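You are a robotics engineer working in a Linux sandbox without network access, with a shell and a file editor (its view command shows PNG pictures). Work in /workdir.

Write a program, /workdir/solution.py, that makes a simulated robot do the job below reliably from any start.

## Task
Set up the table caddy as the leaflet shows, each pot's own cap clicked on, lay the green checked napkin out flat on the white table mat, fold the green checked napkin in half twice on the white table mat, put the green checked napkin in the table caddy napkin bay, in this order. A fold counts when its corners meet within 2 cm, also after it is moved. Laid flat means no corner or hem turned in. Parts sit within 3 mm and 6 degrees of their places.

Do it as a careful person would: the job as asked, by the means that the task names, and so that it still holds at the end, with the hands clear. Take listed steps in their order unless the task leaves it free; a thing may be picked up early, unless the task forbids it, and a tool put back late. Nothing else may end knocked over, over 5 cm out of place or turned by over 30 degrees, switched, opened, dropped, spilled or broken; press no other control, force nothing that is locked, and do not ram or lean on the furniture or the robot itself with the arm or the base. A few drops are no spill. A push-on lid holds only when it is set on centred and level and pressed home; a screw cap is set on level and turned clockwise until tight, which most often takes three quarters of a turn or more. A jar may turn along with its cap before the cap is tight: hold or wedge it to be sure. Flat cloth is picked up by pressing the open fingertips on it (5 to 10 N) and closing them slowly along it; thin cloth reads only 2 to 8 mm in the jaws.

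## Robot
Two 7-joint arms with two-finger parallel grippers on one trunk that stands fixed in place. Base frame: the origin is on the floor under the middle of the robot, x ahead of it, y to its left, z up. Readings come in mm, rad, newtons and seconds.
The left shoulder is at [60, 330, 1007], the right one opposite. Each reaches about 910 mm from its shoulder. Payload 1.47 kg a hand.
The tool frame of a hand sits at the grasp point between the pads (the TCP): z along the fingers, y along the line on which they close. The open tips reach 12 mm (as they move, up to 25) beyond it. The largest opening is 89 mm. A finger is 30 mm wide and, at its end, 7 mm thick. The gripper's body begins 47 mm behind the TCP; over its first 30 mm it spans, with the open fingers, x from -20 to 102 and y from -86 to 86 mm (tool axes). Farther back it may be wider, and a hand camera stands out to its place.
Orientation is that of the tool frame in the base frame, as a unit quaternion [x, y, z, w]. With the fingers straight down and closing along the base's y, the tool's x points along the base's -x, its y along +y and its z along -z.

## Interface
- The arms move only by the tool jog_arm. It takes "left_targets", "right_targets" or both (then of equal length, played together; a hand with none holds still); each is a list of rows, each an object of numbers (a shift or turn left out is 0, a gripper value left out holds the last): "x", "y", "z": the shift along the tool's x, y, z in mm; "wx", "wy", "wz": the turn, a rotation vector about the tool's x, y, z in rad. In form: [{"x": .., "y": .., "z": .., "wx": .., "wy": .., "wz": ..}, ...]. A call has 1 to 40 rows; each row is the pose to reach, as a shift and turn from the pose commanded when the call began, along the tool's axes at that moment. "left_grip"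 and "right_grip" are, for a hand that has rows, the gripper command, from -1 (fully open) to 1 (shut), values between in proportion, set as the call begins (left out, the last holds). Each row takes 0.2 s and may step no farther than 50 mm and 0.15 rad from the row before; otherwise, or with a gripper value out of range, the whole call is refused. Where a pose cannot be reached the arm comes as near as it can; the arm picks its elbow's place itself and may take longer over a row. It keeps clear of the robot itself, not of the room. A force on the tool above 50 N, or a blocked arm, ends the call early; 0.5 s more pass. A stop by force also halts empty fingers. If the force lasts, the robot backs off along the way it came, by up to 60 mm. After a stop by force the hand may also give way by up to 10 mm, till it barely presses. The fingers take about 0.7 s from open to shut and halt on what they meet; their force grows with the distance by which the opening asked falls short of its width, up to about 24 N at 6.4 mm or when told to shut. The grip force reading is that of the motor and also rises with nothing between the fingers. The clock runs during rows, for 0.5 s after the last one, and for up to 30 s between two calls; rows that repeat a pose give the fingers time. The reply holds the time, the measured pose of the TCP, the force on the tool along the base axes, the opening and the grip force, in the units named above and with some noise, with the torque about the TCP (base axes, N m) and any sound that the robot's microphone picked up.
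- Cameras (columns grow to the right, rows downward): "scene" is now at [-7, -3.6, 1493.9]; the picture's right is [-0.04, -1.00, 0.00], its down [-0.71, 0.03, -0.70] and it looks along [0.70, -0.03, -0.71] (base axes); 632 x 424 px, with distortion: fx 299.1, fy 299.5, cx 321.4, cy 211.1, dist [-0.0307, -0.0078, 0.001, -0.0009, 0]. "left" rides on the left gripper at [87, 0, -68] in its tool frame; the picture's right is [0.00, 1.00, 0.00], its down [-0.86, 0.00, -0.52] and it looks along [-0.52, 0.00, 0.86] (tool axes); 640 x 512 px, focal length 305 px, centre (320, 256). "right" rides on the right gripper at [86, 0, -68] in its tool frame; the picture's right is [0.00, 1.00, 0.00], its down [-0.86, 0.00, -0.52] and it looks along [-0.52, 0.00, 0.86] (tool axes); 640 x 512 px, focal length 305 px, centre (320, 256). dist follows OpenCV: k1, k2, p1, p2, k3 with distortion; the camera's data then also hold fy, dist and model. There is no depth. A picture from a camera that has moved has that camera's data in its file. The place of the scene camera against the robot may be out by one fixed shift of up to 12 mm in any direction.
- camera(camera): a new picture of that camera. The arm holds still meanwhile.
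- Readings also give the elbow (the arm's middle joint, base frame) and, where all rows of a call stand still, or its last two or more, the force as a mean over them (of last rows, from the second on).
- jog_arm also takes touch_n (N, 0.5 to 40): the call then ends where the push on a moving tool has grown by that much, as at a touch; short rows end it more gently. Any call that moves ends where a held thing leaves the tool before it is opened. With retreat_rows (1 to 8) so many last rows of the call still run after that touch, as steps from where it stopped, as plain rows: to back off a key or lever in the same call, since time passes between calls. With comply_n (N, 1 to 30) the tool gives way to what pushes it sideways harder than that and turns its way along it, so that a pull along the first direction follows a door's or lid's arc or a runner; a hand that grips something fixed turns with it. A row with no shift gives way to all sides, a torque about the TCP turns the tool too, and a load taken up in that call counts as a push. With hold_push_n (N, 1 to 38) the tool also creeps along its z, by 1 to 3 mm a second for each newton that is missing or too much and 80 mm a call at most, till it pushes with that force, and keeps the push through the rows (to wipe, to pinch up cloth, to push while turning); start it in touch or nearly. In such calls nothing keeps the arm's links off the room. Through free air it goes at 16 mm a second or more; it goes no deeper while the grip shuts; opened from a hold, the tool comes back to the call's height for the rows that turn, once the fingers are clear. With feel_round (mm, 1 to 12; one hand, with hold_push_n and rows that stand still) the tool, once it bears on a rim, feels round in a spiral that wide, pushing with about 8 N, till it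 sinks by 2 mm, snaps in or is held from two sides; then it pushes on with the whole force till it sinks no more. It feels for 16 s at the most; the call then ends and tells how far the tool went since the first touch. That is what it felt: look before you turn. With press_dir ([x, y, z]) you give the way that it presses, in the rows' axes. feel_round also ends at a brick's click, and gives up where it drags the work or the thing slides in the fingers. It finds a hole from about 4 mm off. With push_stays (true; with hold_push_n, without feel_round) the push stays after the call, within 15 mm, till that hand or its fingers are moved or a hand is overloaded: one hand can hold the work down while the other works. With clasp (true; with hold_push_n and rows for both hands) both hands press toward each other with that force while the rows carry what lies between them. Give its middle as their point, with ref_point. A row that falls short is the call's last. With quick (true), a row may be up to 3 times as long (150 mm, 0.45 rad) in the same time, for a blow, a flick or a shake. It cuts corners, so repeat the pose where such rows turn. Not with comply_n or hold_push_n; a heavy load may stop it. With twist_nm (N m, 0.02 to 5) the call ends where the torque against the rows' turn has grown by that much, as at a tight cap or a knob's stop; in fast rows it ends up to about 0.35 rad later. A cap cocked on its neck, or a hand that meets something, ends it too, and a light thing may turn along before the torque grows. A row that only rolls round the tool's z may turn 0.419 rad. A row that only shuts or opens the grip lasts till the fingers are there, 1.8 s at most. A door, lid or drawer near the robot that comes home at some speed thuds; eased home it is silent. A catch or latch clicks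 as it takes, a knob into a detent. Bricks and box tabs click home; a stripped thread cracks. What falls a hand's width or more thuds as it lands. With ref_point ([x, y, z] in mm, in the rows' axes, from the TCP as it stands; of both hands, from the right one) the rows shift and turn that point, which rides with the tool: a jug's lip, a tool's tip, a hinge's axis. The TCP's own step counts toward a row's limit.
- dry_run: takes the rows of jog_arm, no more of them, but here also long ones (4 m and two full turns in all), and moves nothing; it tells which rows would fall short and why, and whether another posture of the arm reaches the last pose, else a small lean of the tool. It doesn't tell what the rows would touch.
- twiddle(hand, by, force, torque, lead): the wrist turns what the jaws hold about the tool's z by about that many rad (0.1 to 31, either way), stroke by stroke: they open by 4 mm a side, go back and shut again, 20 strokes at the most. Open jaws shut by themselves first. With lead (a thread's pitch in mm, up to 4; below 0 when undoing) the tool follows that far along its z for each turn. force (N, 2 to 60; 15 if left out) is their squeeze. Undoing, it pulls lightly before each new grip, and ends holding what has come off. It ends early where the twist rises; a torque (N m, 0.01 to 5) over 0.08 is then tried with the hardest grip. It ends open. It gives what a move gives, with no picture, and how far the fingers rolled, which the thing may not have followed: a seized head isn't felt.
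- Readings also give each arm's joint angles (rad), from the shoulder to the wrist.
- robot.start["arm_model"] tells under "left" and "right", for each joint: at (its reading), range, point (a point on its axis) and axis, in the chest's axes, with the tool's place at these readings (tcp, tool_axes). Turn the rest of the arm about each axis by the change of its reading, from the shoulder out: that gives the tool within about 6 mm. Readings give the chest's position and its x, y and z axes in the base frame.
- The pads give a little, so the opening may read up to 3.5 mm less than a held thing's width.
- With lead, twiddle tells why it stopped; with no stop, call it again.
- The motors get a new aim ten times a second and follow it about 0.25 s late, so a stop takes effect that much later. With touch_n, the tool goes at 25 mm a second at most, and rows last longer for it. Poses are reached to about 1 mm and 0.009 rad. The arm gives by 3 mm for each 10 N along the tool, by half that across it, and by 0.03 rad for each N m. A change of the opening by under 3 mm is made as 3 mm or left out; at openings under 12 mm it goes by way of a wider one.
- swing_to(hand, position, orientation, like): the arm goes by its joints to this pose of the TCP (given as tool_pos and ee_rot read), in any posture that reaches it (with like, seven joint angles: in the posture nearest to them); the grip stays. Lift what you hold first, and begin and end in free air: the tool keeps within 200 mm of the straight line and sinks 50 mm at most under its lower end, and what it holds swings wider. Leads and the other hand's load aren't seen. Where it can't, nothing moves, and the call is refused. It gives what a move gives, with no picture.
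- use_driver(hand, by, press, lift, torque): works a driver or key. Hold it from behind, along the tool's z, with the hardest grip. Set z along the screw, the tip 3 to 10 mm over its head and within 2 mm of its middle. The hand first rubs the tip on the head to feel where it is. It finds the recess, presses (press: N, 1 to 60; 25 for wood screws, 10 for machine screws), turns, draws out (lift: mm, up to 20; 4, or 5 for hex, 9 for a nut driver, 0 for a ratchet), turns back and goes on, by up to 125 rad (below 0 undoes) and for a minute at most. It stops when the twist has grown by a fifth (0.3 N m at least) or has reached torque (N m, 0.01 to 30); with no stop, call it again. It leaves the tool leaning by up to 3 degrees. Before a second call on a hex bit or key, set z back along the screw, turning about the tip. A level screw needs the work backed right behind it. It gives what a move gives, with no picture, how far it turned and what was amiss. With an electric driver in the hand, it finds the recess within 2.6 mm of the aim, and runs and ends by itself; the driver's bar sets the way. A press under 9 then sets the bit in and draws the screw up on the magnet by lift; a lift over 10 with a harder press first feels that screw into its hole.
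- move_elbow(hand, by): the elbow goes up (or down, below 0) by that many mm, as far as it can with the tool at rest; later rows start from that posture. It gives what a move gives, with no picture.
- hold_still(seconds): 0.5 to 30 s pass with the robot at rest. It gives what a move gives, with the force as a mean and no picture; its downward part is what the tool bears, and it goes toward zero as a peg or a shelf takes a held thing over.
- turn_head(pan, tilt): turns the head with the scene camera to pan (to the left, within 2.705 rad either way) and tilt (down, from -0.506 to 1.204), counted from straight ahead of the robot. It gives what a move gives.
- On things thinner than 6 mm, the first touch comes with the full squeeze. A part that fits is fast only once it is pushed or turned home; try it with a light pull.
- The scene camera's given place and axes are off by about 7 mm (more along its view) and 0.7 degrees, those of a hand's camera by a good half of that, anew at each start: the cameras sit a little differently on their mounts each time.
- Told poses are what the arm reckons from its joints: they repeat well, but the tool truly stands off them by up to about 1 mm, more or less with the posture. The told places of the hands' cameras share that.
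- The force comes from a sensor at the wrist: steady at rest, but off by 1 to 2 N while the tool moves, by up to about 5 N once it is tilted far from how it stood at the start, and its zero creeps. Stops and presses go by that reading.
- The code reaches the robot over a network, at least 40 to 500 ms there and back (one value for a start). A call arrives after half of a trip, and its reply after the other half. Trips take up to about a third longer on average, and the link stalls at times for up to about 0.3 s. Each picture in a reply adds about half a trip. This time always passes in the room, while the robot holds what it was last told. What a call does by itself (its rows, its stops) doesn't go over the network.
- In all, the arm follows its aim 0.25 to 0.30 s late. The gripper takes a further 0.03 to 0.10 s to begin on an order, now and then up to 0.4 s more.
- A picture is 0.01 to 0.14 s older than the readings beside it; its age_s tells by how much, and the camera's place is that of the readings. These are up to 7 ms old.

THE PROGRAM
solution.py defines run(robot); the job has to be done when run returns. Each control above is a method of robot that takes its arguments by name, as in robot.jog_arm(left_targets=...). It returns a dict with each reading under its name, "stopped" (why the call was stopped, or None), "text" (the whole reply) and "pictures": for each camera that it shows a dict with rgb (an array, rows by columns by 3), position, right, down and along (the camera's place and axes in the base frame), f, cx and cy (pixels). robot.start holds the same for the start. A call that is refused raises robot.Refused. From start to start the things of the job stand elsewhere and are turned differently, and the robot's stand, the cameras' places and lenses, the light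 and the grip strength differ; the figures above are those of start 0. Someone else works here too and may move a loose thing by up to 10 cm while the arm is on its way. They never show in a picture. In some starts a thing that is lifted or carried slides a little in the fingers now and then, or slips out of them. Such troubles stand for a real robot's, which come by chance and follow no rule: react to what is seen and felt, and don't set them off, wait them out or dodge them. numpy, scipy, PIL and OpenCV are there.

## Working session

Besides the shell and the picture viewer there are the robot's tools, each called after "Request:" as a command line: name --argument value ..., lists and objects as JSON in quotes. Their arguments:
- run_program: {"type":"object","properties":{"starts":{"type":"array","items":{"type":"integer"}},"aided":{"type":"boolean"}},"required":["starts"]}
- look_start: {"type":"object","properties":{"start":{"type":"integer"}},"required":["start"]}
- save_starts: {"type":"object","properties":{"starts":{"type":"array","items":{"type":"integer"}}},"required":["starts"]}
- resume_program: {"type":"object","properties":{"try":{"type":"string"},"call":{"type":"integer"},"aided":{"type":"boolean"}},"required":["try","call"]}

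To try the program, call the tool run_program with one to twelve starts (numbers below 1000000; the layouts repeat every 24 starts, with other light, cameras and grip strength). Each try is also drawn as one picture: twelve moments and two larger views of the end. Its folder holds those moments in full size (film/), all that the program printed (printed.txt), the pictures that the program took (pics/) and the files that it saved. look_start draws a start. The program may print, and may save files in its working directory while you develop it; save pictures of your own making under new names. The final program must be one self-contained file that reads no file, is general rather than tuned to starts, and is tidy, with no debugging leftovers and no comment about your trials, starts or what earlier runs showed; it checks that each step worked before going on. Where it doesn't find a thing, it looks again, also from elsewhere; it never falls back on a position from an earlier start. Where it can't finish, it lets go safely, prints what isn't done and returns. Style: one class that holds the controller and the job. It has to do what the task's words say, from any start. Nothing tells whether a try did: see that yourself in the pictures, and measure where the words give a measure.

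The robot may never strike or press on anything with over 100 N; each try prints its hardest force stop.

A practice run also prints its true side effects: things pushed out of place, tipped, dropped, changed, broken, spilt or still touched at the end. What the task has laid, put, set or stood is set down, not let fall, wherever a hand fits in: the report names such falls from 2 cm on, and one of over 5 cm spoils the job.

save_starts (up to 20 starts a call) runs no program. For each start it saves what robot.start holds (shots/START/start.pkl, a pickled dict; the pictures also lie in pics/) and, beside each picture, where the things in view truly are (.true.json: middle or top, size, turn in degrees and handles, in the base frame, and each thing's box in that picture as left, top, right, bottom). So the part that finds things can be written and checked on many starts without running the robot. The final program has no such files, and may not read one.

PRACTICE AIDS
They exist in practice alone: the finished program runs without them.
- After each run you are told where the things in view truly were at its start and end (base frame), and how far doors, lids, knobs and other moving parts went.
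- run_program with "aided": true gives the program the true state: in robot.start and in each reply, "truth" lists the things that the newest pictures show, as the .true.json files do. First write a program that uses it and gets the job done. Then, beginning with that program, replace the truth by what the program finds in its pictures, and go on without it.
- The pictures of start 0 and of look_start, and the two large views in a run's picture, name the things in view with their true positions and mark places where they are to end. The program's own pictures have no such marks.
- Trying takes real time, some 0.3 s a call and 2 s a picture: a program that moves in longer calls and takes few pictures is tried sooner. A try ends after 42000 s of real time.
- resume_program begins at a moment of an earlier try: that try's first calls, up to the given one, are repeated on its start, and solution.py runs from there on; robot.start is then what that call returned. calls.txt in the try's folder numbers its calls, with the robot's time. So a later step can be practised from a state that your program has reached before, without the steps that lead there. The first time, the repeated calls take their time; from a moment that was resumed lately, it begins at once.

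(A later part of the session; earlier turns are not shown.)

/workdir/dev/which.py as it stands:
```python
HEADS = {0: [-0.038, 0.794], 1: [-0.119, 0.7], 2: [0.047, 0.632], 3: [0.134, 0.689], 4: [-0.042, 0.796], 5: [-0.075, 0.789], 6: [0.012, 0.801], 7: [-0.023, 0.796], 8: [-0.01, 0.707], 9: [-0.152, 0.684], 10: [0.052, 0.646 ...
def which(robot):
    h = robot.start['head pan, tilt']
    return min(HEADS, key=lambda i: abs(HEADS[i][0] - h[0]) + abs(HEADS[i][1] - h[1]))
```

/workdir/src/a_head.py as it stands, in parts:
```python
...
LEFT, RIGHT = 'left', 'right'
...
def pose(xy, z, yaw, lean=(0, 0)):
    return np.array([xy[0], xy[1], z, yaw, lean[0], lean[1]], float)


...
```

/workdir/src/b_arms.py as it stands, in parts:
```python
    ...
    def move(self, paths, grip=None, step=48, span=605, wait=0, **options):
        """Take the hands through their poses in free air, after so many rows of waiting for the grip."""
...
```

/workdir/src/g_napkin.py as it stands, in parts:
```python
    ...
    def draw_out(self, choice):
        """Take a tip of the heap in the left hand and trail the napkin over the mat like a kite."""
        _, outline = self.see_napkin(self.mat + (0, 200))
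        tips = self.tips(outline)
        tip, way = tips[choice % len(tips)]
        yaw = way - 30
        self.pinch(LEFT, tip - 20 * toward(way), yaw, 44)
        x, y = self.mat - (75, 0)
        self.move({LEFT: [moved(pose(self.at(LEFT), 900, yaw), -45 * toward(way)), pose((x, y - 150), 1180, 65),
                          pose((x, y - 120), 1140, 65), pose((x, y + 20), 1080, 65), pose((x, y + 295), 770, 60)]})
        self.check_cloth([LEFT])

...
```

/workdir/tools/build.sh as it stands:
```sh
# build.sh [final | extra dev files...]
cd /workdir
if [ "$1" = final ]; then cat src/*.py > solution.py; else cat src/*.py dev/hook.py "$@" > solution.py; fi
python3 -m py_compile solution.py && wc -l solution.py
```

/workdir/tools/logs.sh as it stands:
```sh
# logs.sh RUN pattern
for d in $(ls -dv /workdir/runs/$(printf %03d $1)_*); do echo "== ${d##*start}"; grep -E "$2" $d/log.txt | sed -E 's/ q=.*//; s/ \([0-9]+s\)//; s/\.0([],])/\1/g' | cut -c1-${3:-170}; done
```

Request:
run_program --starts '[24,25,26,27,28,29,30,31,32,33,34,35]' --aided true

```text
start 24: the program ran to its end; ended at 39 s after 19 calls; force stops 0; side effects: green napkin is still touched; picture: runs/022_start24/film.png
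truly, at the start (base frame, mm): wooden table caddy middle [688.0, -230.0, 756.0], turned -96.0 degrees; salt cellar middle [579.0, -414.0, 778.0], turned 173.0 degrees; pepper pot middle [648.0, -422.0, 778.0], turned 173.0 degrees; toothpick pot middle [718.0, -430.0, 778.0], turned 173.0 degrees; white pot cap middle [640.0, -492.0, 755.0], turned 173.0 degrees; red pot cap middle [709.0, -500.0, 755.0], turned 173.0 degrees; green pot cap middle [570.0, -484.0, 755.0], turned 173.0 degrees; green checked napkin middle [688.0, 350.0, 759.0], its own corners [[692.0, 364.0, 741.0], [604.0, 409.0, 741.0], [657.0, 300.0, 741.0], [834.0, 322.0, 741.0]], 25% lying open; white table mat top [735.0, 79.0, 740.0], turned -90.0 degrees; table caddy napkin bay top [721.0, -233.0, 746.0], turned -96.0 degrees
truly, at the end (base frame, mm): wooden table caddy middle [688.0, -230.0, 756.0], turned -96.0 degrees; salt cellar middle [579.0, -414.0, 778.0], turned 173.0 degrees; pepper pot middle [648.0, -422.0, 778.0], turned 173.0 degrees; toothpick pot middle [718.0, -430.0, 778.0], turned 173.0 degrees; white pot cap middle [640.0, -492.0, 755.0], turned 173.0 degrees; red pot cap middle [709.0, -500.0, 755.0], turned 173.0 degrees; green pot cap middle [570.0, -484.0, 755.0], turned 173.0 degrees; green checked napkin middle [689.0, 97.0, 856.0], its own corners [[697.0, 96.0, 766.0], [585.0, 175.0, 741.0], [720.0, 89.0, 763.0], [723.0, 115.0, 1035.0]], 19% lying open; white table mat top [735.0, 79.0, 740.0], turned -90.0 degrees; table caddy napkin bay top [721.0, -233.0, 746.0], turned -96.0 degrees
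CRASH  the other arm); the commanded pose is now the measured one

start 25: the program ran to its end; ended at 39 s after 19 calls; force stops 0; side effects: green napkin is still touched; picture: runs/022_start25/film.png
truly, at the start (base frame, mm): wooden table caddy middle [696.0, -240.0, 756.0], turned -78.0 degrees; salt cellar middle [605.0, -418.0, 778.0], turned 180.0 degrees; pepper pot middle [675.0, -418.0, 778.0], turned 180.0 degrees; toothpick pot middle [745.0, -418.0, 778.0], turned 180.0 degrees; white pot cap middle [675.0, -488.0, 755.0], turned 180.0 degrees; red pot cap middle [745.0, -488.0, 755.0], turned 180.0 degrees; green pot cap middle [605.0, -488.0, 755.0], turned 180.0 degrees; green checked napkin middle [688.0, 350.0, 759.0], its own corners [[692.0, 364.0, 741.0], [604.0, 409.0, 741.0], [657.0, 300.0, 741.0], [834.0, 322.0, 741.0]], 25% lying open; white table mat top [735.0, 79.0, 740.0], turned -90.0 degrees; table caddy napkin bay top [728.0, -233.0, 746.0], turned -78.0 degrees
truly, at the end (base frame, mm): wooden table caddy middle [696.0, -240.0, 756.0], turned -78.0 degrees; salt cellar middle [605.0, -418.0, 778.0], turned 180.0 degrees; pepper pot middle [675.0, -418.0, 778.0], turned 180.0 degrees; toothpick pot middle [745.0, -418.0, 778.0], turned 180.0 degrees; white pot cap middle [675.0, -488.0, 755.0], turned 180.0 degrees; red pot cap middle [745.0, -488.0, 755.0], turned 180.0 degrees; green pot cap middle [605.0, -488.0, 755.0], turned 180.0 degrees; green checked napkin middle [687.0, 104.0, 854.0], its own corners [[695.0, 83.0, 766.0], [587.0, 204.0, 741.0], [733.0, 91.0, 758.0], [726.0, 116.0, 1036.0]], 18% lying open; white table mat top [735.0, 79.0, 740.0], turned -90.0 degrees; table caddy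 napkin bay top [728.0, -233.0, 746.0], turned -78.0 degrees
CRASH  the other arm); the commanded pose is now the measured one

start 26: the program ran to its end; ended at 41 s after 20 calls; force stops 0; side effects: green napkin is still touched; picture: runs/022_start26/film.png
truly, at the start (base frame, mm): wooden table caddy middle [729.0, -226.0, 756.0], turned -98.0 degrees; salt cellar middle [620.0, -430.0, 778.0], turned -173.0 degrees; pepper pot middle [689.0, -422.0, 778.0], turned -173.0 degrees; toothpick pot middle [759.0, -414.0, 778.0], turned -173.0 degrees; white pot cap middle [697.0, -491.0, 755.0], turned -173.0 degrees; red pot cap middle [767.0, -483.0, 755.0], turned -173.0 degrees; green pot cap middle [628.0, -499.0, 755.0], turned -173.0 degrees; green checked napkin middle [688.0, 350.0, 759.0], its own corners [[692.0, 364.0, 741.0], [604.0, 409.0, 741.0], [657.0, 300.0, 741.0], [834.0, 322.0, 741.0]], 25% lying open; white table mat top [735.0, 79.0, 740.0], turned -90.0 degrees; table caddy napkin bay top [762.0, -231.0, 746.0], turned -98.0 degrees
truly, at the end (base frame, mm): wooden table caddy middle [729.0, -226.0, 756.0], turned -98.0 degrees; salt cellar middle [620.0, -430.0, 778.0], turned -173.0 degrees; pepper pot middle [689.0, -422.0, 778.0], turned -173.0 degrees; toothpick pot middle [759.0, -414.0, 778.0], turned -173.0 degrees; white pot cap middle [697.0, -491.0, 755.0], turned -173.0 degrees; red pot cap middle [767.0, -483.0, 755.0], turned -173.0 degrees; green pot cap middle [628.0, -499.0, 755.0], turned -173.0 degrees; green checked napkin middle [657.0, 103.0, 828.0], its own corners [[678.0, 99.0, 741.0], [585.0, 196.0, 741.0], [704.0, 98.0, 743.0], [691.0, 109.0, 992.0]], 17% lying open; white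 table mat top [735.0, 79.0, 740.0], turned -90.0 degrees; table caddy napkin bay top [762.0, -231.0, 746.0], turned -98.0 degrees
CRASH  the other arm); the commanded pose is now the measured one

start 27: the program ran to its end; ended at 44 s after 20 calls; force stops 0; side effects: green napkin is still touched; picture: runs/022_start27/film.png
truly, at the start (base frame, mm): wooden table caddy middle [700.0, -219.0, 756.0], turned -100.0 degrees; salt cellar middle [574.0, -427.0, 778.0], turned -173.0 degrees; pepper pot middle [644.0, -418.0, 778.0], turned -173.0 degrees; toothpick pot middle [713.0, -410.0, 778.0], turned -173.0 degrees; white pot cap middle [652.0, -488.0, 755.0], turned -173.0 degrees; red pot cap middle [722.0, -479.0, 755.0], turned -173.0 degrees; green pot cap middle [583.0, -496.0, 755.0], turned -173.0 degrees; green checked napkin middle [688.0, 350.0, 759.0], its own corners [[692.0, 364.0, 741.0], [604.0, 409.0, 741.0], [657.0, 300.0, 741.0], [834.0, 322.0, 741.0]], 25% lying open; white table mat top [735.0, 79.0, 740.0], turned -90.0 degrees; table caddy napkin bay top [733.0, -225.0, 746.0], turned -100.0 degrees; little grey board middle [648.0, -453.0, 744.0], turned -83.0 degrees
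truly, at the end (base frame, mm): wooden table caddy middle [700.0, -219.0, 756.0], turned -100.0 degrees; salt cellar middle [574.0, -427.0, 778.0], turned -173.0 degrees; pepper pot middle [644.0, -418.0, 778.0], turned -173.0 degrees; toothpick pot middle [713.0, -410.0, 778.0], turned -173.0 degrees; white pot cap middle [652.0, -488.0, 755.0], turned -173.0 degrees; red pot cap middle [722.0, -479.0, 755.0], turned -173.0 degrees; green pot cap middle [583.0, -496.0, 755.0], turned -173.0 degrees; green checked napkin middle [658.0, 100.0, 824.0], its own corners [[666.0, 109.0, 752.0], [578.0, 178.0, 741.0], [724.0, 115.0, 741.0], [686.0, 107.0, 995.0]], 17% lying open; white table mat top [735.0, 79.0, 740.0], turned -90.0 degrees; table caddy napkin bay top [733.0, -225.0, 746.0], turned -100.0 degrees
CRASH  the other arm); the commanded pose is now the measured one

start 28: the program ran to its end; ended at 37 s after 19 calls; force stops 0; side effects: green napkin is still touched; picture: runs/022_start28/film.png
truly, at the start (base frame, mm): wooden table caddy middle [713.0, -215.0, 756.0], turned -83.0 degrees; salt cellar middle [606.0, -400.0, 778.0], turned 166.0 degrees; pepper pot middle [673.0, -417.0, 778.0], turned 166.0 degrees; toothpick pot middle [741.0, -434.0, 778.0], turned 166.0 degrees; white pot cap middle [656.0, -485.0, 755.0], turned 166.0 degrees; red pot cap middle [724.0, -502.0, 755.0], turned 166.0 degrees; green pot cap middle [589.0, -468.0, 755.0], turned 166.0 degrees; green checked napkin middle [688.0, 350.0, 759.0], its own corners [[692.0, 364.0, 741.0], [604.0, 409.0, 741.0], [657.0, 300.0, 741.0], [834.0, 322.0, 741.0]], 25% lying open; white table mat top [735.0, 79.0, 740.0], turned -90.0 degrees; table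 caddy napkin bay top [746.0, -210.0, 746.0], turned -83.0 degrees
truly, at the end (base frame, mm): wooden table caddy middle [713.0, -215.0, 756.0], turned -83.0 degrees; salt cellar middle [606.0, -400.0, 778.0], turned 166.0 degrees; pepper pot middle [673.0, -417.0, 778.0], turned 166.0 degrees; toothpick pot middle [741.0, -434.0, 778.0], turned 166.0 degrees; white pot cap middle [656.0, -485.0, 755.0], turned 166.0 degrees; red pot cap middle [724.0, -502.0, 755.0], turned 166.0 degrees; green pot cap middle [589.0, -468.0, 755.0], turned 166.0 degrees; green checked napkin middle [685.0, 101.0, 857.0], its own corners [[682.0, 80.0, 774.0], [573.0, 173.0, 741.0], [744.0, 125.0, 761.0], [724.0, 111.0, 1042.0]], 16% lying open; white table mat top [735.0, 79.0, 740.0], turned -90.0 degrees; table caddy napkin bay top [746.0, -210.0, 746.0], turned -83.0 degrees; table caddy leaflet middle [1021.0, -103.0, 873.0], turned -100.0 degrees
CRASH  the other arm); the commanded pose is now the measured one

start 29: the program ran to its end; ended at 36 s after 19 calls; force stops 0; side effects: green napkin is still touched; picture: runs/022_start29/film.png
truly, at the start (base frame, mm): wooden table caddy middle [733.0, -250.0, 756.0], turned -91.0 degrees; salt cellar middle [605.0, -418.0, 778.0], turned 180.0 degrees; pepper pot middle [675.0, -418.0, 778.0], turned 180.0 degrees; toothpick pot middle [745.0, -418.0, 778.0], turned 180.0 degrees; white pot cap middle [675.0, -488.0, 755.0], turned 180.0 degrees; red pot cap middle [745.0, -488.0, 755.0], turned 180.0 degrees; green pot cap middle [605.0, -488.0, 755.0], turned 180.0 degrees; green checked napkin middle [688.0, 350.0, 759.0], its own corners [[692.0, 364.0, 741.0], [604.0, 409.0, 741.0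], [657.0, 300.0, 741.0], [834.0, 322.0, 741.0]], 25% lying open; white table mat top [735.0, 79.0, 740.0], turned -90.0 degrees; table caddy napkin bay top [766.0, -250.0, 746.0], turned -91.0 degrees
truly, at the end (base frame, mm): wooden table caddy middle [733.0, -250.0, 756.0], turned -91.0 degrees; salt cellar middle [605.0, -418.0, 778.0], turned 180.0 degrees; pepper pot middle [675.0, -418.0, 778.0], turned 180.0 degrees; toothpick pot middle [745.0, -418.0, 778.0], turned 180.0 degrees; white pot cap middle [675.0, -488.0, 755.0], turned 180.0 degrees; red pot cap middle [745.0, -488.0, 755.0], turned 180.0 degrees; green pot cap middle [605.0, -488.0, 755.0], turned 180.0 degrees; green checked napkin middle [689.0, 99.0, 857.0], its own corners [[682.0, 89.0, 767.0], [593.0, 199.0, 741.0], [730.0, 81.0, 763.0], [722.0, 114.0, 1036.0]], 20% lying open; white table mat top [735.0, 79.0, 740.0], turned -90.0 degrees; table caddy napkin bay top [766.0, -250.0, 746.0], turned -91.0 degrees; table caddy leaflet middle [1040.0, -73.0, 873.0], turned -92.0 degrees
CRASH  the other arm); the commanded pose is now the measured one

start 30: the program ran to its end; ended at 38 s after 20 calls; force stops 0; side effects: green napkin is still touched; picture: runs/022_start30/film.png
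truly, at the start (base frame, mm): wooden table caddy middle [692.0, -217.0, 756.0], turned -82.0 degrees; salt cellar middle [600.0, -424.0, 778.0], turned -178.0 degrees; pepper pot middle [670.0, -422.0, 778.0], turned -178.0 degrees; toothpick pot middle [740.0, -420.0, 778.0], turned -178.0 degrees; white pot cap middle [672.0, -492.0, 755.0], turned -178.0 degrees; red pot cap middle [742.0, -490.0, 755.0], turned -178.0 degrees; green pot cap middle [602.0, -494.0, 755.0], turned -178.0 degrees; green checked napkin middle [688.0, 350.0, 759.0], its own corners [[692.0, 364.0, 741.0], [604.0, 409.0, 741.0], [657.0, 300.0, 741.0], [834.0, 322.0, 741.0]], 25% lying open; white table mat top [735.0, 79.0, 740.0], turned -90.0 degrees; table caddy napkin bay top [725.0, -213.0, 746.0], turned -82.0 degrees
truly, at the end (base frame, mm): wooden table caddy middle [692.0, -217.0, 756.0], turned -82.0 degrees; salt cellar middle [600.0, -424.0, 778.0], turned -178.0 degrees; pepper pot middle [670.0, -422.0, 778.0], turned -178.0 degrees; toothpick pot middle [740.0, -420.0, 778.0], turned -178.0 degrees; white pot cap middle [672.0, -492.0, 755.0], turned -178.0 degrees; red pot cap middle [742.0, -490.0, 755.0], turned -178.0 degrees; green pot cap middle [602.0, -494.0, 755.0], turned -178.0 degrees; green checked napkin middle [674.0, 95.0, 820.0], its own corners [[687.0, 97.0, 743.0], [599.0, 201.0, 741.0], [749.0, 74.0, 741.0], [688.0, 108.0, 991.0]], 21% lying open; white table mat top [735.0, 79.0, 740.0], turned -90.0 degrees; table caddy napkin bay top [725.0, -213.0, 746.0], turned -82.0 degrees; table caddy leaflet middle [1018.0, -93.0, 873.0], turned -97.0 degrees
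CRASH  the other arm); the commanded pose is now the measured one

start 31: the program ran to its end; ended at 40 s after 20 calls; force stops 0; side effects: green napkin is still touched; picture: runs/022_start31/film.png
truly, at the start (base frame, mm): wooden table caddy middle [702.0, -218.0, 756.0], turned -71.0 degrees; salt cellar middle [603.0, -422.0, 778.0], turned -176.0 degrees; pepper pot middle [673.0, -418.0, 778.0], turned -176.0 degrees; toothpick pot middle [743.0, -413.0, 778.0], turned -176.0 degrees; white pot cap middle [678.0, -487.0, 755.0], turned -176.0 degrees; red pot cap middle [748.0, -483.0, 755.0], turned -176.0 degrees; green pot cap middle [608.0, -492.0, 755.0], turned -176.0 degrees; green checked napkin middle [688.0, 350.0, 759.0], its own corners [[692.0, 364.0, 741.0], [604.0, 409.0, 741.0], [657.0, 300.0, 741.0], [834.0, 322.0, 741.0]], 25% lying open; white table mat top [735.0, 79.0, 740.0], turned -90.0 degrees; table caddy napkin bay top [733.0, -208.0, 746.0], turned -71.0 degrees
truly, at the end (base frame, mm): wooden table caddy middle [702.0, -218.0, 756.0], turned -71.0 degrees; salt cellar middle [603.0, -422.0, 778.0], turned -176.0 degrees; pepper pot middle [673.0, -418.0, 778.0], turned -176.0 degrees; toothpick pot middle [743.0, -413.0, 778.0], turned -176.0 degrees; white pot cap middle [678.0, -487.0, 755.0], turned -176.0 degrees; red pot cap middle [748.0, -483.0, 755.0], turned -176.0 degrees; green pot cap middle [608.0, -492.0, 755.0], turned -176.0 degrees; green checked napkin middle [667.0, 94.0, 823.0], its own corners [[679.0, 90.0, 741.0], [591.0, 186.0, 741.0], [730.0, 80.0, 741.0], [688.0, 111.0, 992.0]], 19% lying open; white table mat top [735.0, 79.0, 740.0], turned -90.0 degrees;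 table caddy napkin bay top [733.0, -208.0, 746.0], turned -71.0 degrees
CRASH  the other arm); the commanded pose is now the measured one

start 32: the program ran to its end; ended at 38 s after 20 calls; force stops 0; side effects: green napkin is still touched; picture: runs/022_start32/film.png
truly, at the start (base frame, mm): wooden table caddy middle [725.0, -229.0, 756.0], turned -82.0 degrees; salt cellar middle [621.0, -428.0, 778.0], turned -172.0 degrees; pepper pot middle [691.0, -419.0, 778.0], turned -172.0 degrees; toothpick pot middle [760.0, -409.0, 778.0], turned -172.0 degrees; white pot cap middle [700.0, -488.0, 755.0], turned -172.0 degrees; red pot cap middle [770.0, -478.0, 755.0], turned -172.0 degrees; green pot cap middle [631.0, -498.0, 755.0], turned -172.0 degrees; green checked napkin middle [688.0, 350.0, 759.0], its own corners [[692.0, 364.0, 741.0], [604.0, 409.0, 741.0], [657.0, 300.0, 741.0], [834.0, 322.0, 741.0]], 25% lying open; white table mat top [735.0, 79.0, 740.0], turned -90.0 degrees; table caddy napkin bay top [758.0, -224.0, 746.0], turned -82.0 degrees
truly, at the end (base frame, mm): wooden table caddy middle [725.0, -229.0, 756.0], turned -82.0 degrees; salt cellar middle [621.0, -428.0, 778.0], turned -172.0 degrees; pepper pot middle [691.0, -419.0, 778.0], turned -172.0 degrees; toothpick pot middle [760.0, -409.0, 778.0], turned -172.0 degrees; white pot cap middle [700.0, -488.0, 755.0], turned -172.0 degrees; red pot cap middle [770.0, -478.0, 755.0], turned -172.0 degrees; green pot cap middle [631.0, -498.0, 755.0], turned -172.0 degrees; green checked napkin middle [672.0, 89.0, 823.0], its own corners [[689.0, 99.0, 741.0], [596.0, 184.0, 741.0], [733.0, 67.0, 741.0], [689.0, 111.0, 991.0]], 20% lying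 open; white table mat top [735.0, 79.0, 740.0], turned -90.0 degrees; table caddy napkin bay top [758.0, -224.0, 746.0], turned -82.0 degrees
CRASH  the other arm); the commanded pose is now the measured one

start 33: the program ran to its end; ended at 38 s after 20 calls; force stops 0; side effects: green napkin is still touched; picture: runs/022_start33/film.png
truly, at the start (base frame, mm): wooden table caddy middle [723.0, -243.0, 756.0], turned -93.0 degrees; salt cellar middle [581.0, -423.0, 778.0], turned 180.0 degrees; pepper pot middle [651.0, -423.0, 778.0], turned 180.0 degrees; toothpick pot middle [721.0, -423.0, 778.0], turned 180.0 degrees; white pot cap middle [650.0, -493.0, 755.0], turned 180.0 degrees; red pot cap middle [720.0, -493.0, 755.0], turned 180.0 degrees; green pot cap middle [580.0, -493.0, 755.0], turned 180.0 degrees; green checked napkin middle [688.0, 350.0, 759.0], its own corners [[692.0, 364.0, 741.0], [604.0, 409.0, 741.0], [657.0, 300.0, 741.0], [834.0, 322.0, 741.0]], 25% lying open; white table mat top [735.0, 79.0, 740.0], turned -90.0 degrees; table caddy napkin bay top [756.0, -245.0, 746.0], turned -93.0 degrees
truly, at the end (base frame, mm): wooden table caddy middle [723.0, -243.0, 756.0], turned -93.0 degrees; salt cellar middle [581.0, -423.0, 778.0], turned 180.0 degrees; pepper pot middle [651.0, -423.0, 778.0], turned 180.0 degrees; toothpick pot middle [721.0, -423.0, 778.0], turned 180.0 degrees; red pot cap middle [720.0, -493.0, 755.0], turned 180.0 degrees; green checked napkin middle [667.0, 102.0, 821.0], its own corners [[707.0, 87.0, 741.0], [579.0, 182.0, 741.0], [724.0, 110.0, 743.0], [685.0, 108.0, 987.0]], 18% lying open; white table mat top [735.0, 79.0, 740.0], turned -90.0 degrees; table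 caddy napkin bay top [756.0, -245.0, 746.0], turned -93.0 degrees
CRASH  the other arm); the commanded pose is now the measured one

start 34: the program ran to its end; ended at 39 s after 20 calls; force stops 0; side effects: green napkin is still touched; picture: runs/022_start34/film.png
truly, at the start (base frame, mm): wooden table caddy middle [707.0, -222.0, 756.0], turned -91.0 degrees; salt cellar middle [612.0, -418.0, 778.0], turned 177.0 degrees; pepper pot middle [682.0, -421.0, 778.0], turned 177.0 degrees; toothpick pot middle [752.0, -425.0, 778.0], turned 177.0 degrees; white pot cap middle [679.0, -491.0, 755.0], turned 177.0 degrees; red pot cap middle [749.0, -495.0, 755.0], turned 177.0 degrees; green pot cap middle [609.0, -488.0, 755.0], turned 177.0 degrees; green checked napkin middle [688.0, 350.0, 759.0], its own corners [[692.0, 364.0, 741.0], [604.0, 409.0, 741.0], [657.0, 300.0, 741.0], [834.0, 322.0, 741.0]], 25% lying open; white table mat top [735.0, 79.0, 740.0], turned -90.0 degrees; table caddy napkin bay top [740.0, -222.0, 746.0], turned -91.0 degrees
truly, at the end (base frame, mm): wooden table caddy middle [707.0, -222.0, 756.0], turned -91.0 degrees; salt cellar middle [612.0, -418.0, 778.0], turned 177.0 degrees; pepper pot middle [682.0, -421.0, 778.0], turned 177.0 degrees; toothpick pot middle [752.0, -425.0, 778.0], turned 177.0 degrees; white pot cap middle [679.0, -491.0, 755.0], turned 177.0 degrees; red pot cap middle [749.0, -495.0, 755.0], turned 177.0 degrees; green pot cap middle [609.0, -488.0, 755.0], turned 177.0 degrees; green checked napkin middle [669.0, 94.0, 823.0], its own corners [[680.0, 91.0, 741.0], [590.0, 190.0, 741.0], [748.0, 63.0, 741.0], [688.0, 107.0, 994.0]], 21% lying open; white table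 mat top [735.0, 79.0, 740.0], turned -90.0 degrees; table caddy napkin bay top [740.0, -222.0, 746.0], turned -91.0 degrees
CRASH  the other arm); the commanded pose is now the measured one

start 35: the program ran to its end; ended at 40 s after 20 calls; force stops 0; side effects: green napkin is still touched; picture: runs/022_start35/film.png
truly, at the start (base frame, mm): wooden table caddy middle [711.0, -233.0, 756.0], turned -84.0 degrees; salt cellar middle [590.0, -408.0, 778.0], turned 171.0 degrees; pepper pot middle [659.0, -419.0, 778.0], turned 171.0 degrees; toothpick pot middle [728.0, -429.0, 778.0], turned 171.0 degrees; white pot cap middle [649.0, -488.0, 755.0], turned 171.0 degrees; red pot cap middle [718.0, -498.0, 755.0], turned 171.0 degrees; green pot cap middle [579.0, -478.0, 755.0], turned 171.0 degrees; green checked napkin middle [688.0, 350.0, 759.0], its own corners [[692.0, 364.0, 741.0], [604.0, 409.0, 741.0], [657.0, 300.0, 741.0], [834.0, 322.0, 741.0]], 25% lying open; white table mat top [735.0, 79.0, 740.0], turned -90.0 degrees; table caddy napkin bay top [744.0, -229.0, 746.0], turned -84.0 degrees
truly, at the end (base frame, mm): wooden table caddy middle [711.0, -233.0, 756.0], turned -84.0 degrees; salt cellar middle [590.0, -408.0, 778.0], turned 171.0 degrees; pepper pot middle [659.0, -419.0, 778.0], turned 171.0 degrees; toothpick pot middle [728.0, -429.0, 778.0], turned 171.0 degrees; white pot cap middle [649.0, -488.0, 755.0], turned 171.0 degrees; red pot cap middle [718.0, -498.0, 755.0], turned 171.0 degrees; green pot cap middle [579.0, -478.0, 755.0], turned 171.0 degrees; green checked napkin middle [664.0, 88.0, 824.0], its own corners [[681.0, 86.0, 741.0], [588.0, 180.0, 741.0], [728.0, 77.0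, 741.0], [687.0, 109.0, 992.0]], 19% lying open; white table mat top [735.0, 79.0, 740.0], turned -90.0 degrees; table caddy napkin bay top [744.0, -229.0, 746.0], turned -84.0 degrees
CRASH  the other arm); the commanded pose is now the measured one
```

```bash
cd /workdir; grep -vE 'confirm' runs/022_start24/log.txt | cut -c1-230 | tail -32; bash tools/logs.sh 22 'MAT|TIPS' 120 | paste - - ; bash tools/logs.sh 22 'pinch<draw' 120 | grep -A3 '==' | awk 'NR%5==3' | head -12
```

```text
   caddy (array([ 585.9, -218.2]), -5.4202669491148185) {'wpot': array([ 576.8, -415.3]), 'wcap': array([ 640.2, -494.3]), 'rpot': array([ 648.4, -422.5]), 'rcap': array([ 712.9, -502. ]), 'gpot': array([ 719.7, -430.4]), 'gcap': 
   mount [-0.9  2.2  8.2 -0.4  0.6 -1.5]
   caddy (array([ 589.1, -219. ]), -5.666582320982656) {'wpot': array([ 578.9, -412.6]), 'wcap': array([ 640., -491.]), 'rpot': array([ 648.3, -421.3]), 'rcap': array([ 710., -499.]), 'gpot': array([ 718. , -429.4]), 'gcap': array
#9 t=22 swing<park l[680,390,900,0,0,0] w=88.9 Fz=-0.1 e=349
#10 t=26 move<look_down r[643,60,1006,45,22,22] w=88.9 Fz=0.1 e=-264
   look p04_look_down after #11
   MAT [736.  80.] 506.25 85.0
#12 t=28 move<look_down r[681,112,1008,45,22,22] w=88.9 Fz=0.1 e=-229
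   look p05_look_down after #13
   napkin look_down [[692.0, 364.0, 741.0], [604.0, 409.0, 741.0], [657.0, 300.0, 741.0], [834.0, 322.0, 741.0]] 0.25 806.0
#14 t=30 move<press_on l[820,318,759,-4,16,-1] w=43.7 Fz=-0.4 e=331
#15 t=31 shift<press_on l[821,318,745,-4,16,-1] w=43.7 Fz=0.5 e=331
#16 t=32 shift<press_on l[822,318,745,-5,16,-2] w=44.1 Fz=6.1 e=331
#17 t=34 shift<pinch l[823,316,746,-5,17,-2] w=12.5 Fz=7.3 e=330
#18 t=35 shift<pinch l[821,319,763,-5,16,-1] w=12.5 Fz=-0.2 e=330
#19 t=39 move<draw_out l[716,109,1043,40,22,-15] w=12.9 Fz=0.0 e=287 ! left hand out of reach, approached as far as the arm can: row 11 (row 11: the arm would meet the other arm; sh ! stopped in row 12 (left hand): the arm was blo
Traceback (most recent call last):
  File "solution.py", line 1098, in run
    try: main(job)
         ~~~~^^^^^
  File "solution.py", line 1131, in main
    job.draw_out(0); job.tag = 'kite'; job.open_out(); job.tag = 'mid'; job.take_second_corner(); job.lay_toward_robot()
    ~~~~~~~~~~~~^^^
  File "solution.py", line 864, in draw_out
    self.move({LEFT: [moved(pose(self.at(LEFT), 900, yaw), -45 * toward(way)), pose((x, y - 150), 1180, 65),
    ~~~~~~~~~^^^^^^^^^^^^^^^^^^^^^^^^^^^^^^^^^^^^^^^^^^^^^^^^^^^^^^^^^^^^^^^^^^^^^^^^^^^^^^^^^^^^^^^^^^^^^^^
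  File "solution.py", line 204, in move
    raise RuntimeError(f'a move was stopped: {stopped}')
RuntimeError: a move was stopped: stopped in row 12 (left hand): the arm was blocked (hand on the other arm); the commanded pose is now the measured one

== 24	   MAT [736.  80.] 506.25 85.0
== 25	   MAT [736.  80.] 505.75 85.0
== 26	   MAT [736.  80.] 505.75 85.0
== 27	   MAT [732.  80.] 505.25 89.14779769587257
== 28	   MAT [736.  78.] 506.25 86.461793711637
== 29	   MAT [734.  80.] 505.75 85.0
== 30	   MAT [734.  78.] 505.75 86.88277504420893
== 31	   MAT [736.  80.] 506.25 106.091067361381
== 32	   MAT [736.  80.] 506.25 85.0
== 33	   MAT [736.  80.] 506.25 85.0
== 34	   MAT [734.  80.] 505.25 85.0
== 35	   MAT [734.  80.] 506.75 85.0
== 26
== 31
```

View /workdir/runs/022_start24/film.png

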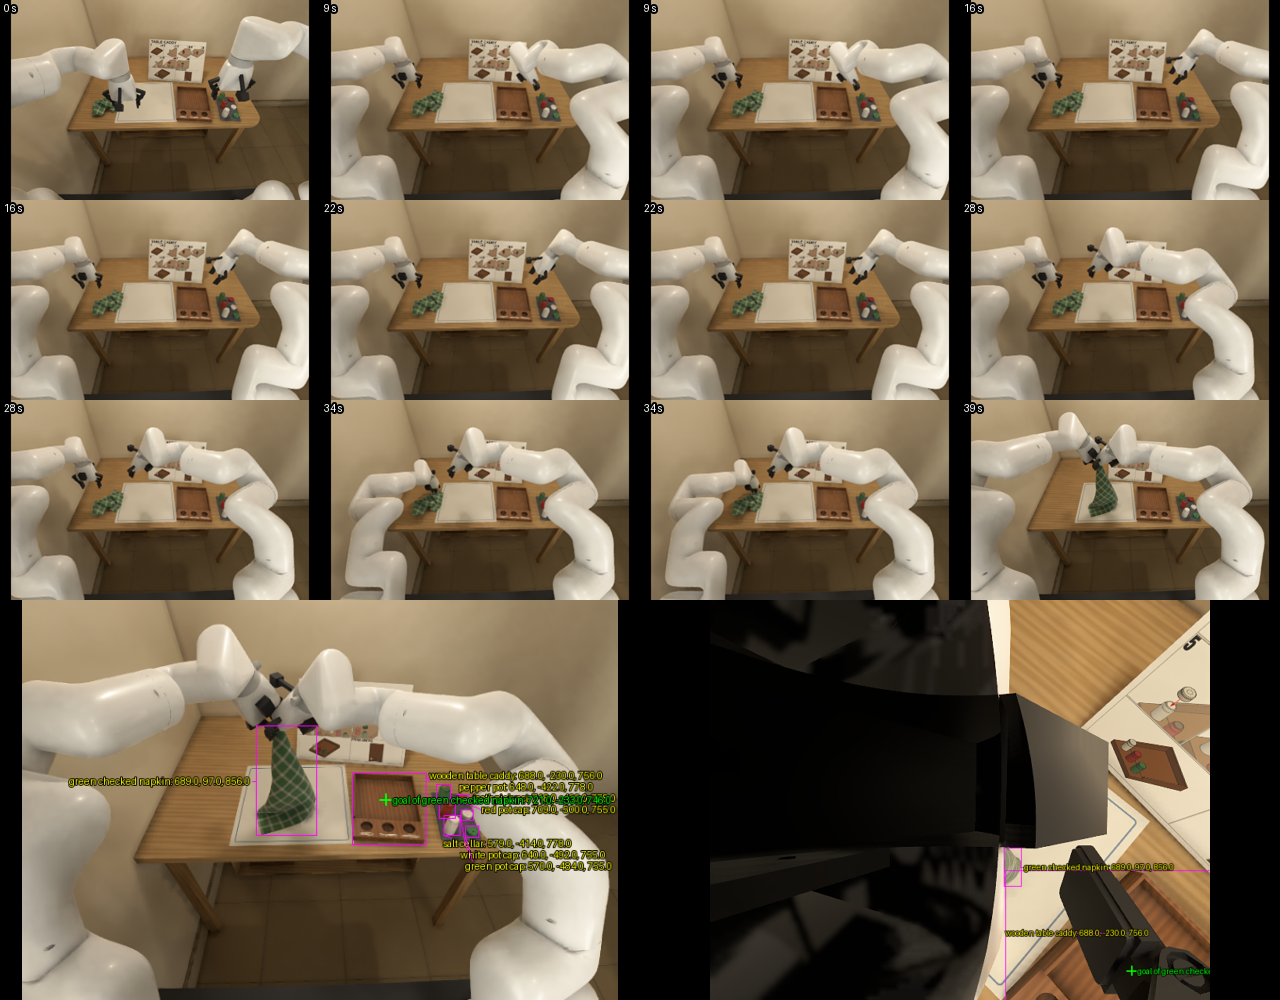

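```bash
cd /workdir && for d in runs/022_*; do echo "${d##*start} $(grep -E 'pinch' $d/log.txt | sed -E 's/ e=.*//; s/t=[0-9]+ shift<pinch//' | tr '\n' ' ')"; done; for s in 0 1 2 3 4 5; do grep -E 'press|shut|held' runs/019_start$s/log.txt | head -3 | cut -c1-130| tr '\n' '|'; echo; done; grep -n "def nudge" -A16 dev/base.py; grep -n "def pinch_pose" -A8 dev/base.py; sed -n 14,19p runs/022_start24/calls.txt | cut -c1-400;  sed -n 1,9p runs/019_start0/calls.txt | cut -c1-400
```

```text
24 #17  l[823,316,746,-5,17,-2] w=12.5 Fz=7.3 #18  l[821,319,763,-5,16,-1] w=12.5 Fz=-0.2 
25 #17  l[822,310,747,-8,17,-3] w=12.2 Fz=7.4 #18  l[820,312,764,-8,16,-2] w=11.9 Fz=0.3 
26 #17  l[820,308,746,-10,16,-3] w=2.4 Fz=6.9 #18  l[817,308,763,-9,16,-3] w=2.4 Fz=-0.5 
27 #17  l[819,311,746,-11,16,-3] w=2.6 Fz=7.8 #18  l[818,311,765,-11,16,-3] w=2.3 Fz=0.4 
28 #17  l[822,310,745,-8,16,-3] w=2.0 Fz=6.6 #18  l[821,311,763,-8,16,-2] w=2.0 Fz=0.7 
29 #17  l[823,315,747,-5,16,-1] w=12.0 Fz=7.5 #18  l[820,316,764,-5,16,-1] w=12.0 Fz=0.5 
30 #17  l[820,313,746,-5,17,-2] w=12.3 Fz=7.6 #18  l[818,314,764,-5,16,-2] w=12.3 Fz=0.4 
31 #17  l[823,316,747,-5,16,-1] w=12.0 Fz=7.7 #18  l[820,317,762,-5,16,-1] w=12.0 Fz=-0.2 
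32 #17  l[823,316,747,-3,17,-1] w=12.0 Fz=6.5 #18  l[821,318,764,-3,16,-1] w=12.0 Fz=-0.1 
33 #17  l[819,311,746,-11,16,-3] w=1.9 Fz=6.8 #18  l[817,312,763,-11,16,-3] w=1.9 Fz=-0.5 
34 #17  l[821,314,746,-5,16,-2] w=12.0 Fz=8.0 #18  l[819,315,764,-5,16,-1] w=12.0 Fz=0.0 
35 #17  l[823,315,747,-5,17,-2] w=12.7 Fz=10.5 #18  l[820,315,763,-5,16,-1] w=12.7 Fz=-0.3 
press t=12.5 l [817, 314, 744, -8, 16, -2] F=[-1.2, -0.2, 6.4] w=44.4 gf=1.2 q=[-0.01, 1.05, 0.04, 1.1, 0.01, 0.71, -0.14] el=[340|shut t=14.7 l [818, 313, 746, -8, 16, -3] F=[0.4, -0.4, 7.9] w=12.0 gf=22.6 q=[-0.01, 1.05, 0.04, 1.1, 0.01, 0.71, -0.15] el=[340.|held t=16.2 l [815, 314, 761, -8, 16, -2] F=[0.4, 0.5, -0.7] w=12.0 gf=23.4 q=[-0.01, 1.02, 0.04, 1.1, 0.01, 0.75, -0.14] el=[336.|
press t=12.6 l [818, 314, 745, -8, 16, -2] F=[-1.3, -0.2, 5.9] w=44.5 gf=0.8 q=[-0.01, 1.05, 0.04, 1.1, 0.01, 0.71, -0.14] el=[341|shut t=14.4 l [819, 313, 747, -8, 16, -2] F=[-0.5, -1.0, 7.8] w=12.2 gf=26.9 q=[-0.01, 1.06, 0.04, 1.09, 0.01, 0.71, -0.15] el=[34|held t=16.3 l [817, 315, 762, -8, 16, -2] F=[0.3, 0.0, -0.3] w=12.2 gf=26.6 q=[-0.01, 1.02, 0.04, 1.1, 0.0, 0.74, -0.14] el=[337.1|
press t=12.2 l [816, 313, 744, -8, 16, -3] F=[-1.6, -0.2, 6.0] w=44.5 gf=1.2 q=[-0.01, 1.05, 0.04, 1.1, 0.02, 0.71, -0.15] el=[339|shut t=13.5 l [818, 313, 746, -8, 16, -3] F=[-0.4, -0.9, 8.0] w=12.5 gf=21.9 q=[-0.0, 1.05, 0.03, 1.1, 0.02, 0.7, -0.15] el=[340.0|held t=14.8 l [816, 314, 763, -8, 16, -2] F=[-0.1, 0.2, -0.3] w=12.5 gf=21.4 q=[-0.0, 1.02, 0.03, 1.11, 0.02, 0.74, -0.14] el=[337|
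press t=11.4 l [816, 314, 745, -8, 16, -2] F=[-0.8, -0.2, 6.4] w=44.8 gf=0.8 q=[-0.01, 1.05, 0.04, 1.11, 0.0, 0.71, -0.13] el=[340|shut t=13.2 l [817, 313, 747, -8, 16, -2] F=[0.3, -1.8, 6.7] w=12.0 gf=27.7 q=[-0.01, 1.05, 0.04, 1.1, 0.0, 0.7, -0.14] el=[340.0,|held t=14.4 l [815, 315, 764, -8, 16, -2] F=[0.7, -0.3, -0.1] w=12.0 gf=27.9 q=[-0.01, 1.01, 0.04, 1.11, -0.0, 0.74, -0.13] el=[33|
press t=12.4 l [817, 314, 745, -8, 16, -2] F=[-1.4, -0.1, 6.6] w=44.9 gf=1.0 q=[-0.01, 1.05, 0.04, 1.1, 0.01, 0.71, -0.14] el=[341|shut t=14.6 l [818, 313, 747, -8, 16, -3] F=[0.2, -1.5, 7.2] w=12.4 gf=25.9 q=[-0.01, 1.05, 0.04, 1.1, 0.01, 0.71, -0.14] el=[340.|held t=15.9 l [816, 315, 764, -8, 16, -2] F=[0.1, 0.1, 0.1] w=12.4 gf=25.2 q=[-0.01, 1.01, 0.04, 1.11, 0.0, 0.74, -0.14] el=[336.1|
press t=11.9 l [817, 314, 745, -8, 16, -2] F=[0.1, 0.4, 6.2] w=44.7 gf=0.5 q=[-0.01, 1.05, 0.04, 1.1, 0.0, 0.71, -0.14] el=[341.1,|shut t=14.0 l [818, 313, 746, -8, 16, -2] F=[0.4, -0.9, 7.1] w=12.8 gf=25.2 q=[-0.01, 1.05, 0.04, 1.1, 0.0, 0.71, -0.14] el=[339.9|held t=15.2 l [816, 314, 765, -8, 16, -2] F=[0.6, 0.2, 0.1] w=12.8 gf=25.2 q=[-0.01, 1.01, 0.04, 1.11, 0.0, 0.74, -0.13] el=[336.2|
14 29.7 s jog_arm
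15 31.3 s jog_arm
16 32.5 s jog_arm
17 34.2 s jog_arm
18 35.4 s jog_arm
19 38.7 s jog_arm
1 3.7 s swing_to
2 7.5 s swing_to
3 9.3 s jog_arm
4 11.0 s jog_arm
5 12.5 s jog_arm
6 14.7 s jog_arm
7 16.2 s jog_arm
8 23.5 s jog_arm
9 27.0 s jog_arm
```

```bash
cd /workdir && python3 - <<'EOF'
p='src/g_napkin.py'; s=open(p).read()
s=s.replace("""        yaw = way - 30
""","""        yaw = way - 30
        self.move({RIGHT: [pose((600, -330), 960, 0)]})
""")
open(p,'w').write(s)
EOF
bash tools/build.sh dev/which.py dev/c1.py; S=runs/017_start4; R=runs/019_start0; Q=runs/018_start0; T=runs/021_start0; python3 tools/mock.py 4 $S/p01* $S/p02* $S/p03* $T/p01* $T/p02* $R/p01* $R/p02* $R/p03* $R/p04* $R/p05* $R/p06* $R/p07* $Q/p05* $Q/p05* $R/p05* $R/p06* $R/p07* $Q/p09* $S/p01* $S/p02* $S/p03* $Q/p09* $R/p06* $R/p06* $R/p04* | cut -c1-200
```

```text
1141 solution.py
ok 109 calls 219.6 s /tmp/tmpvw286yli warn []
```

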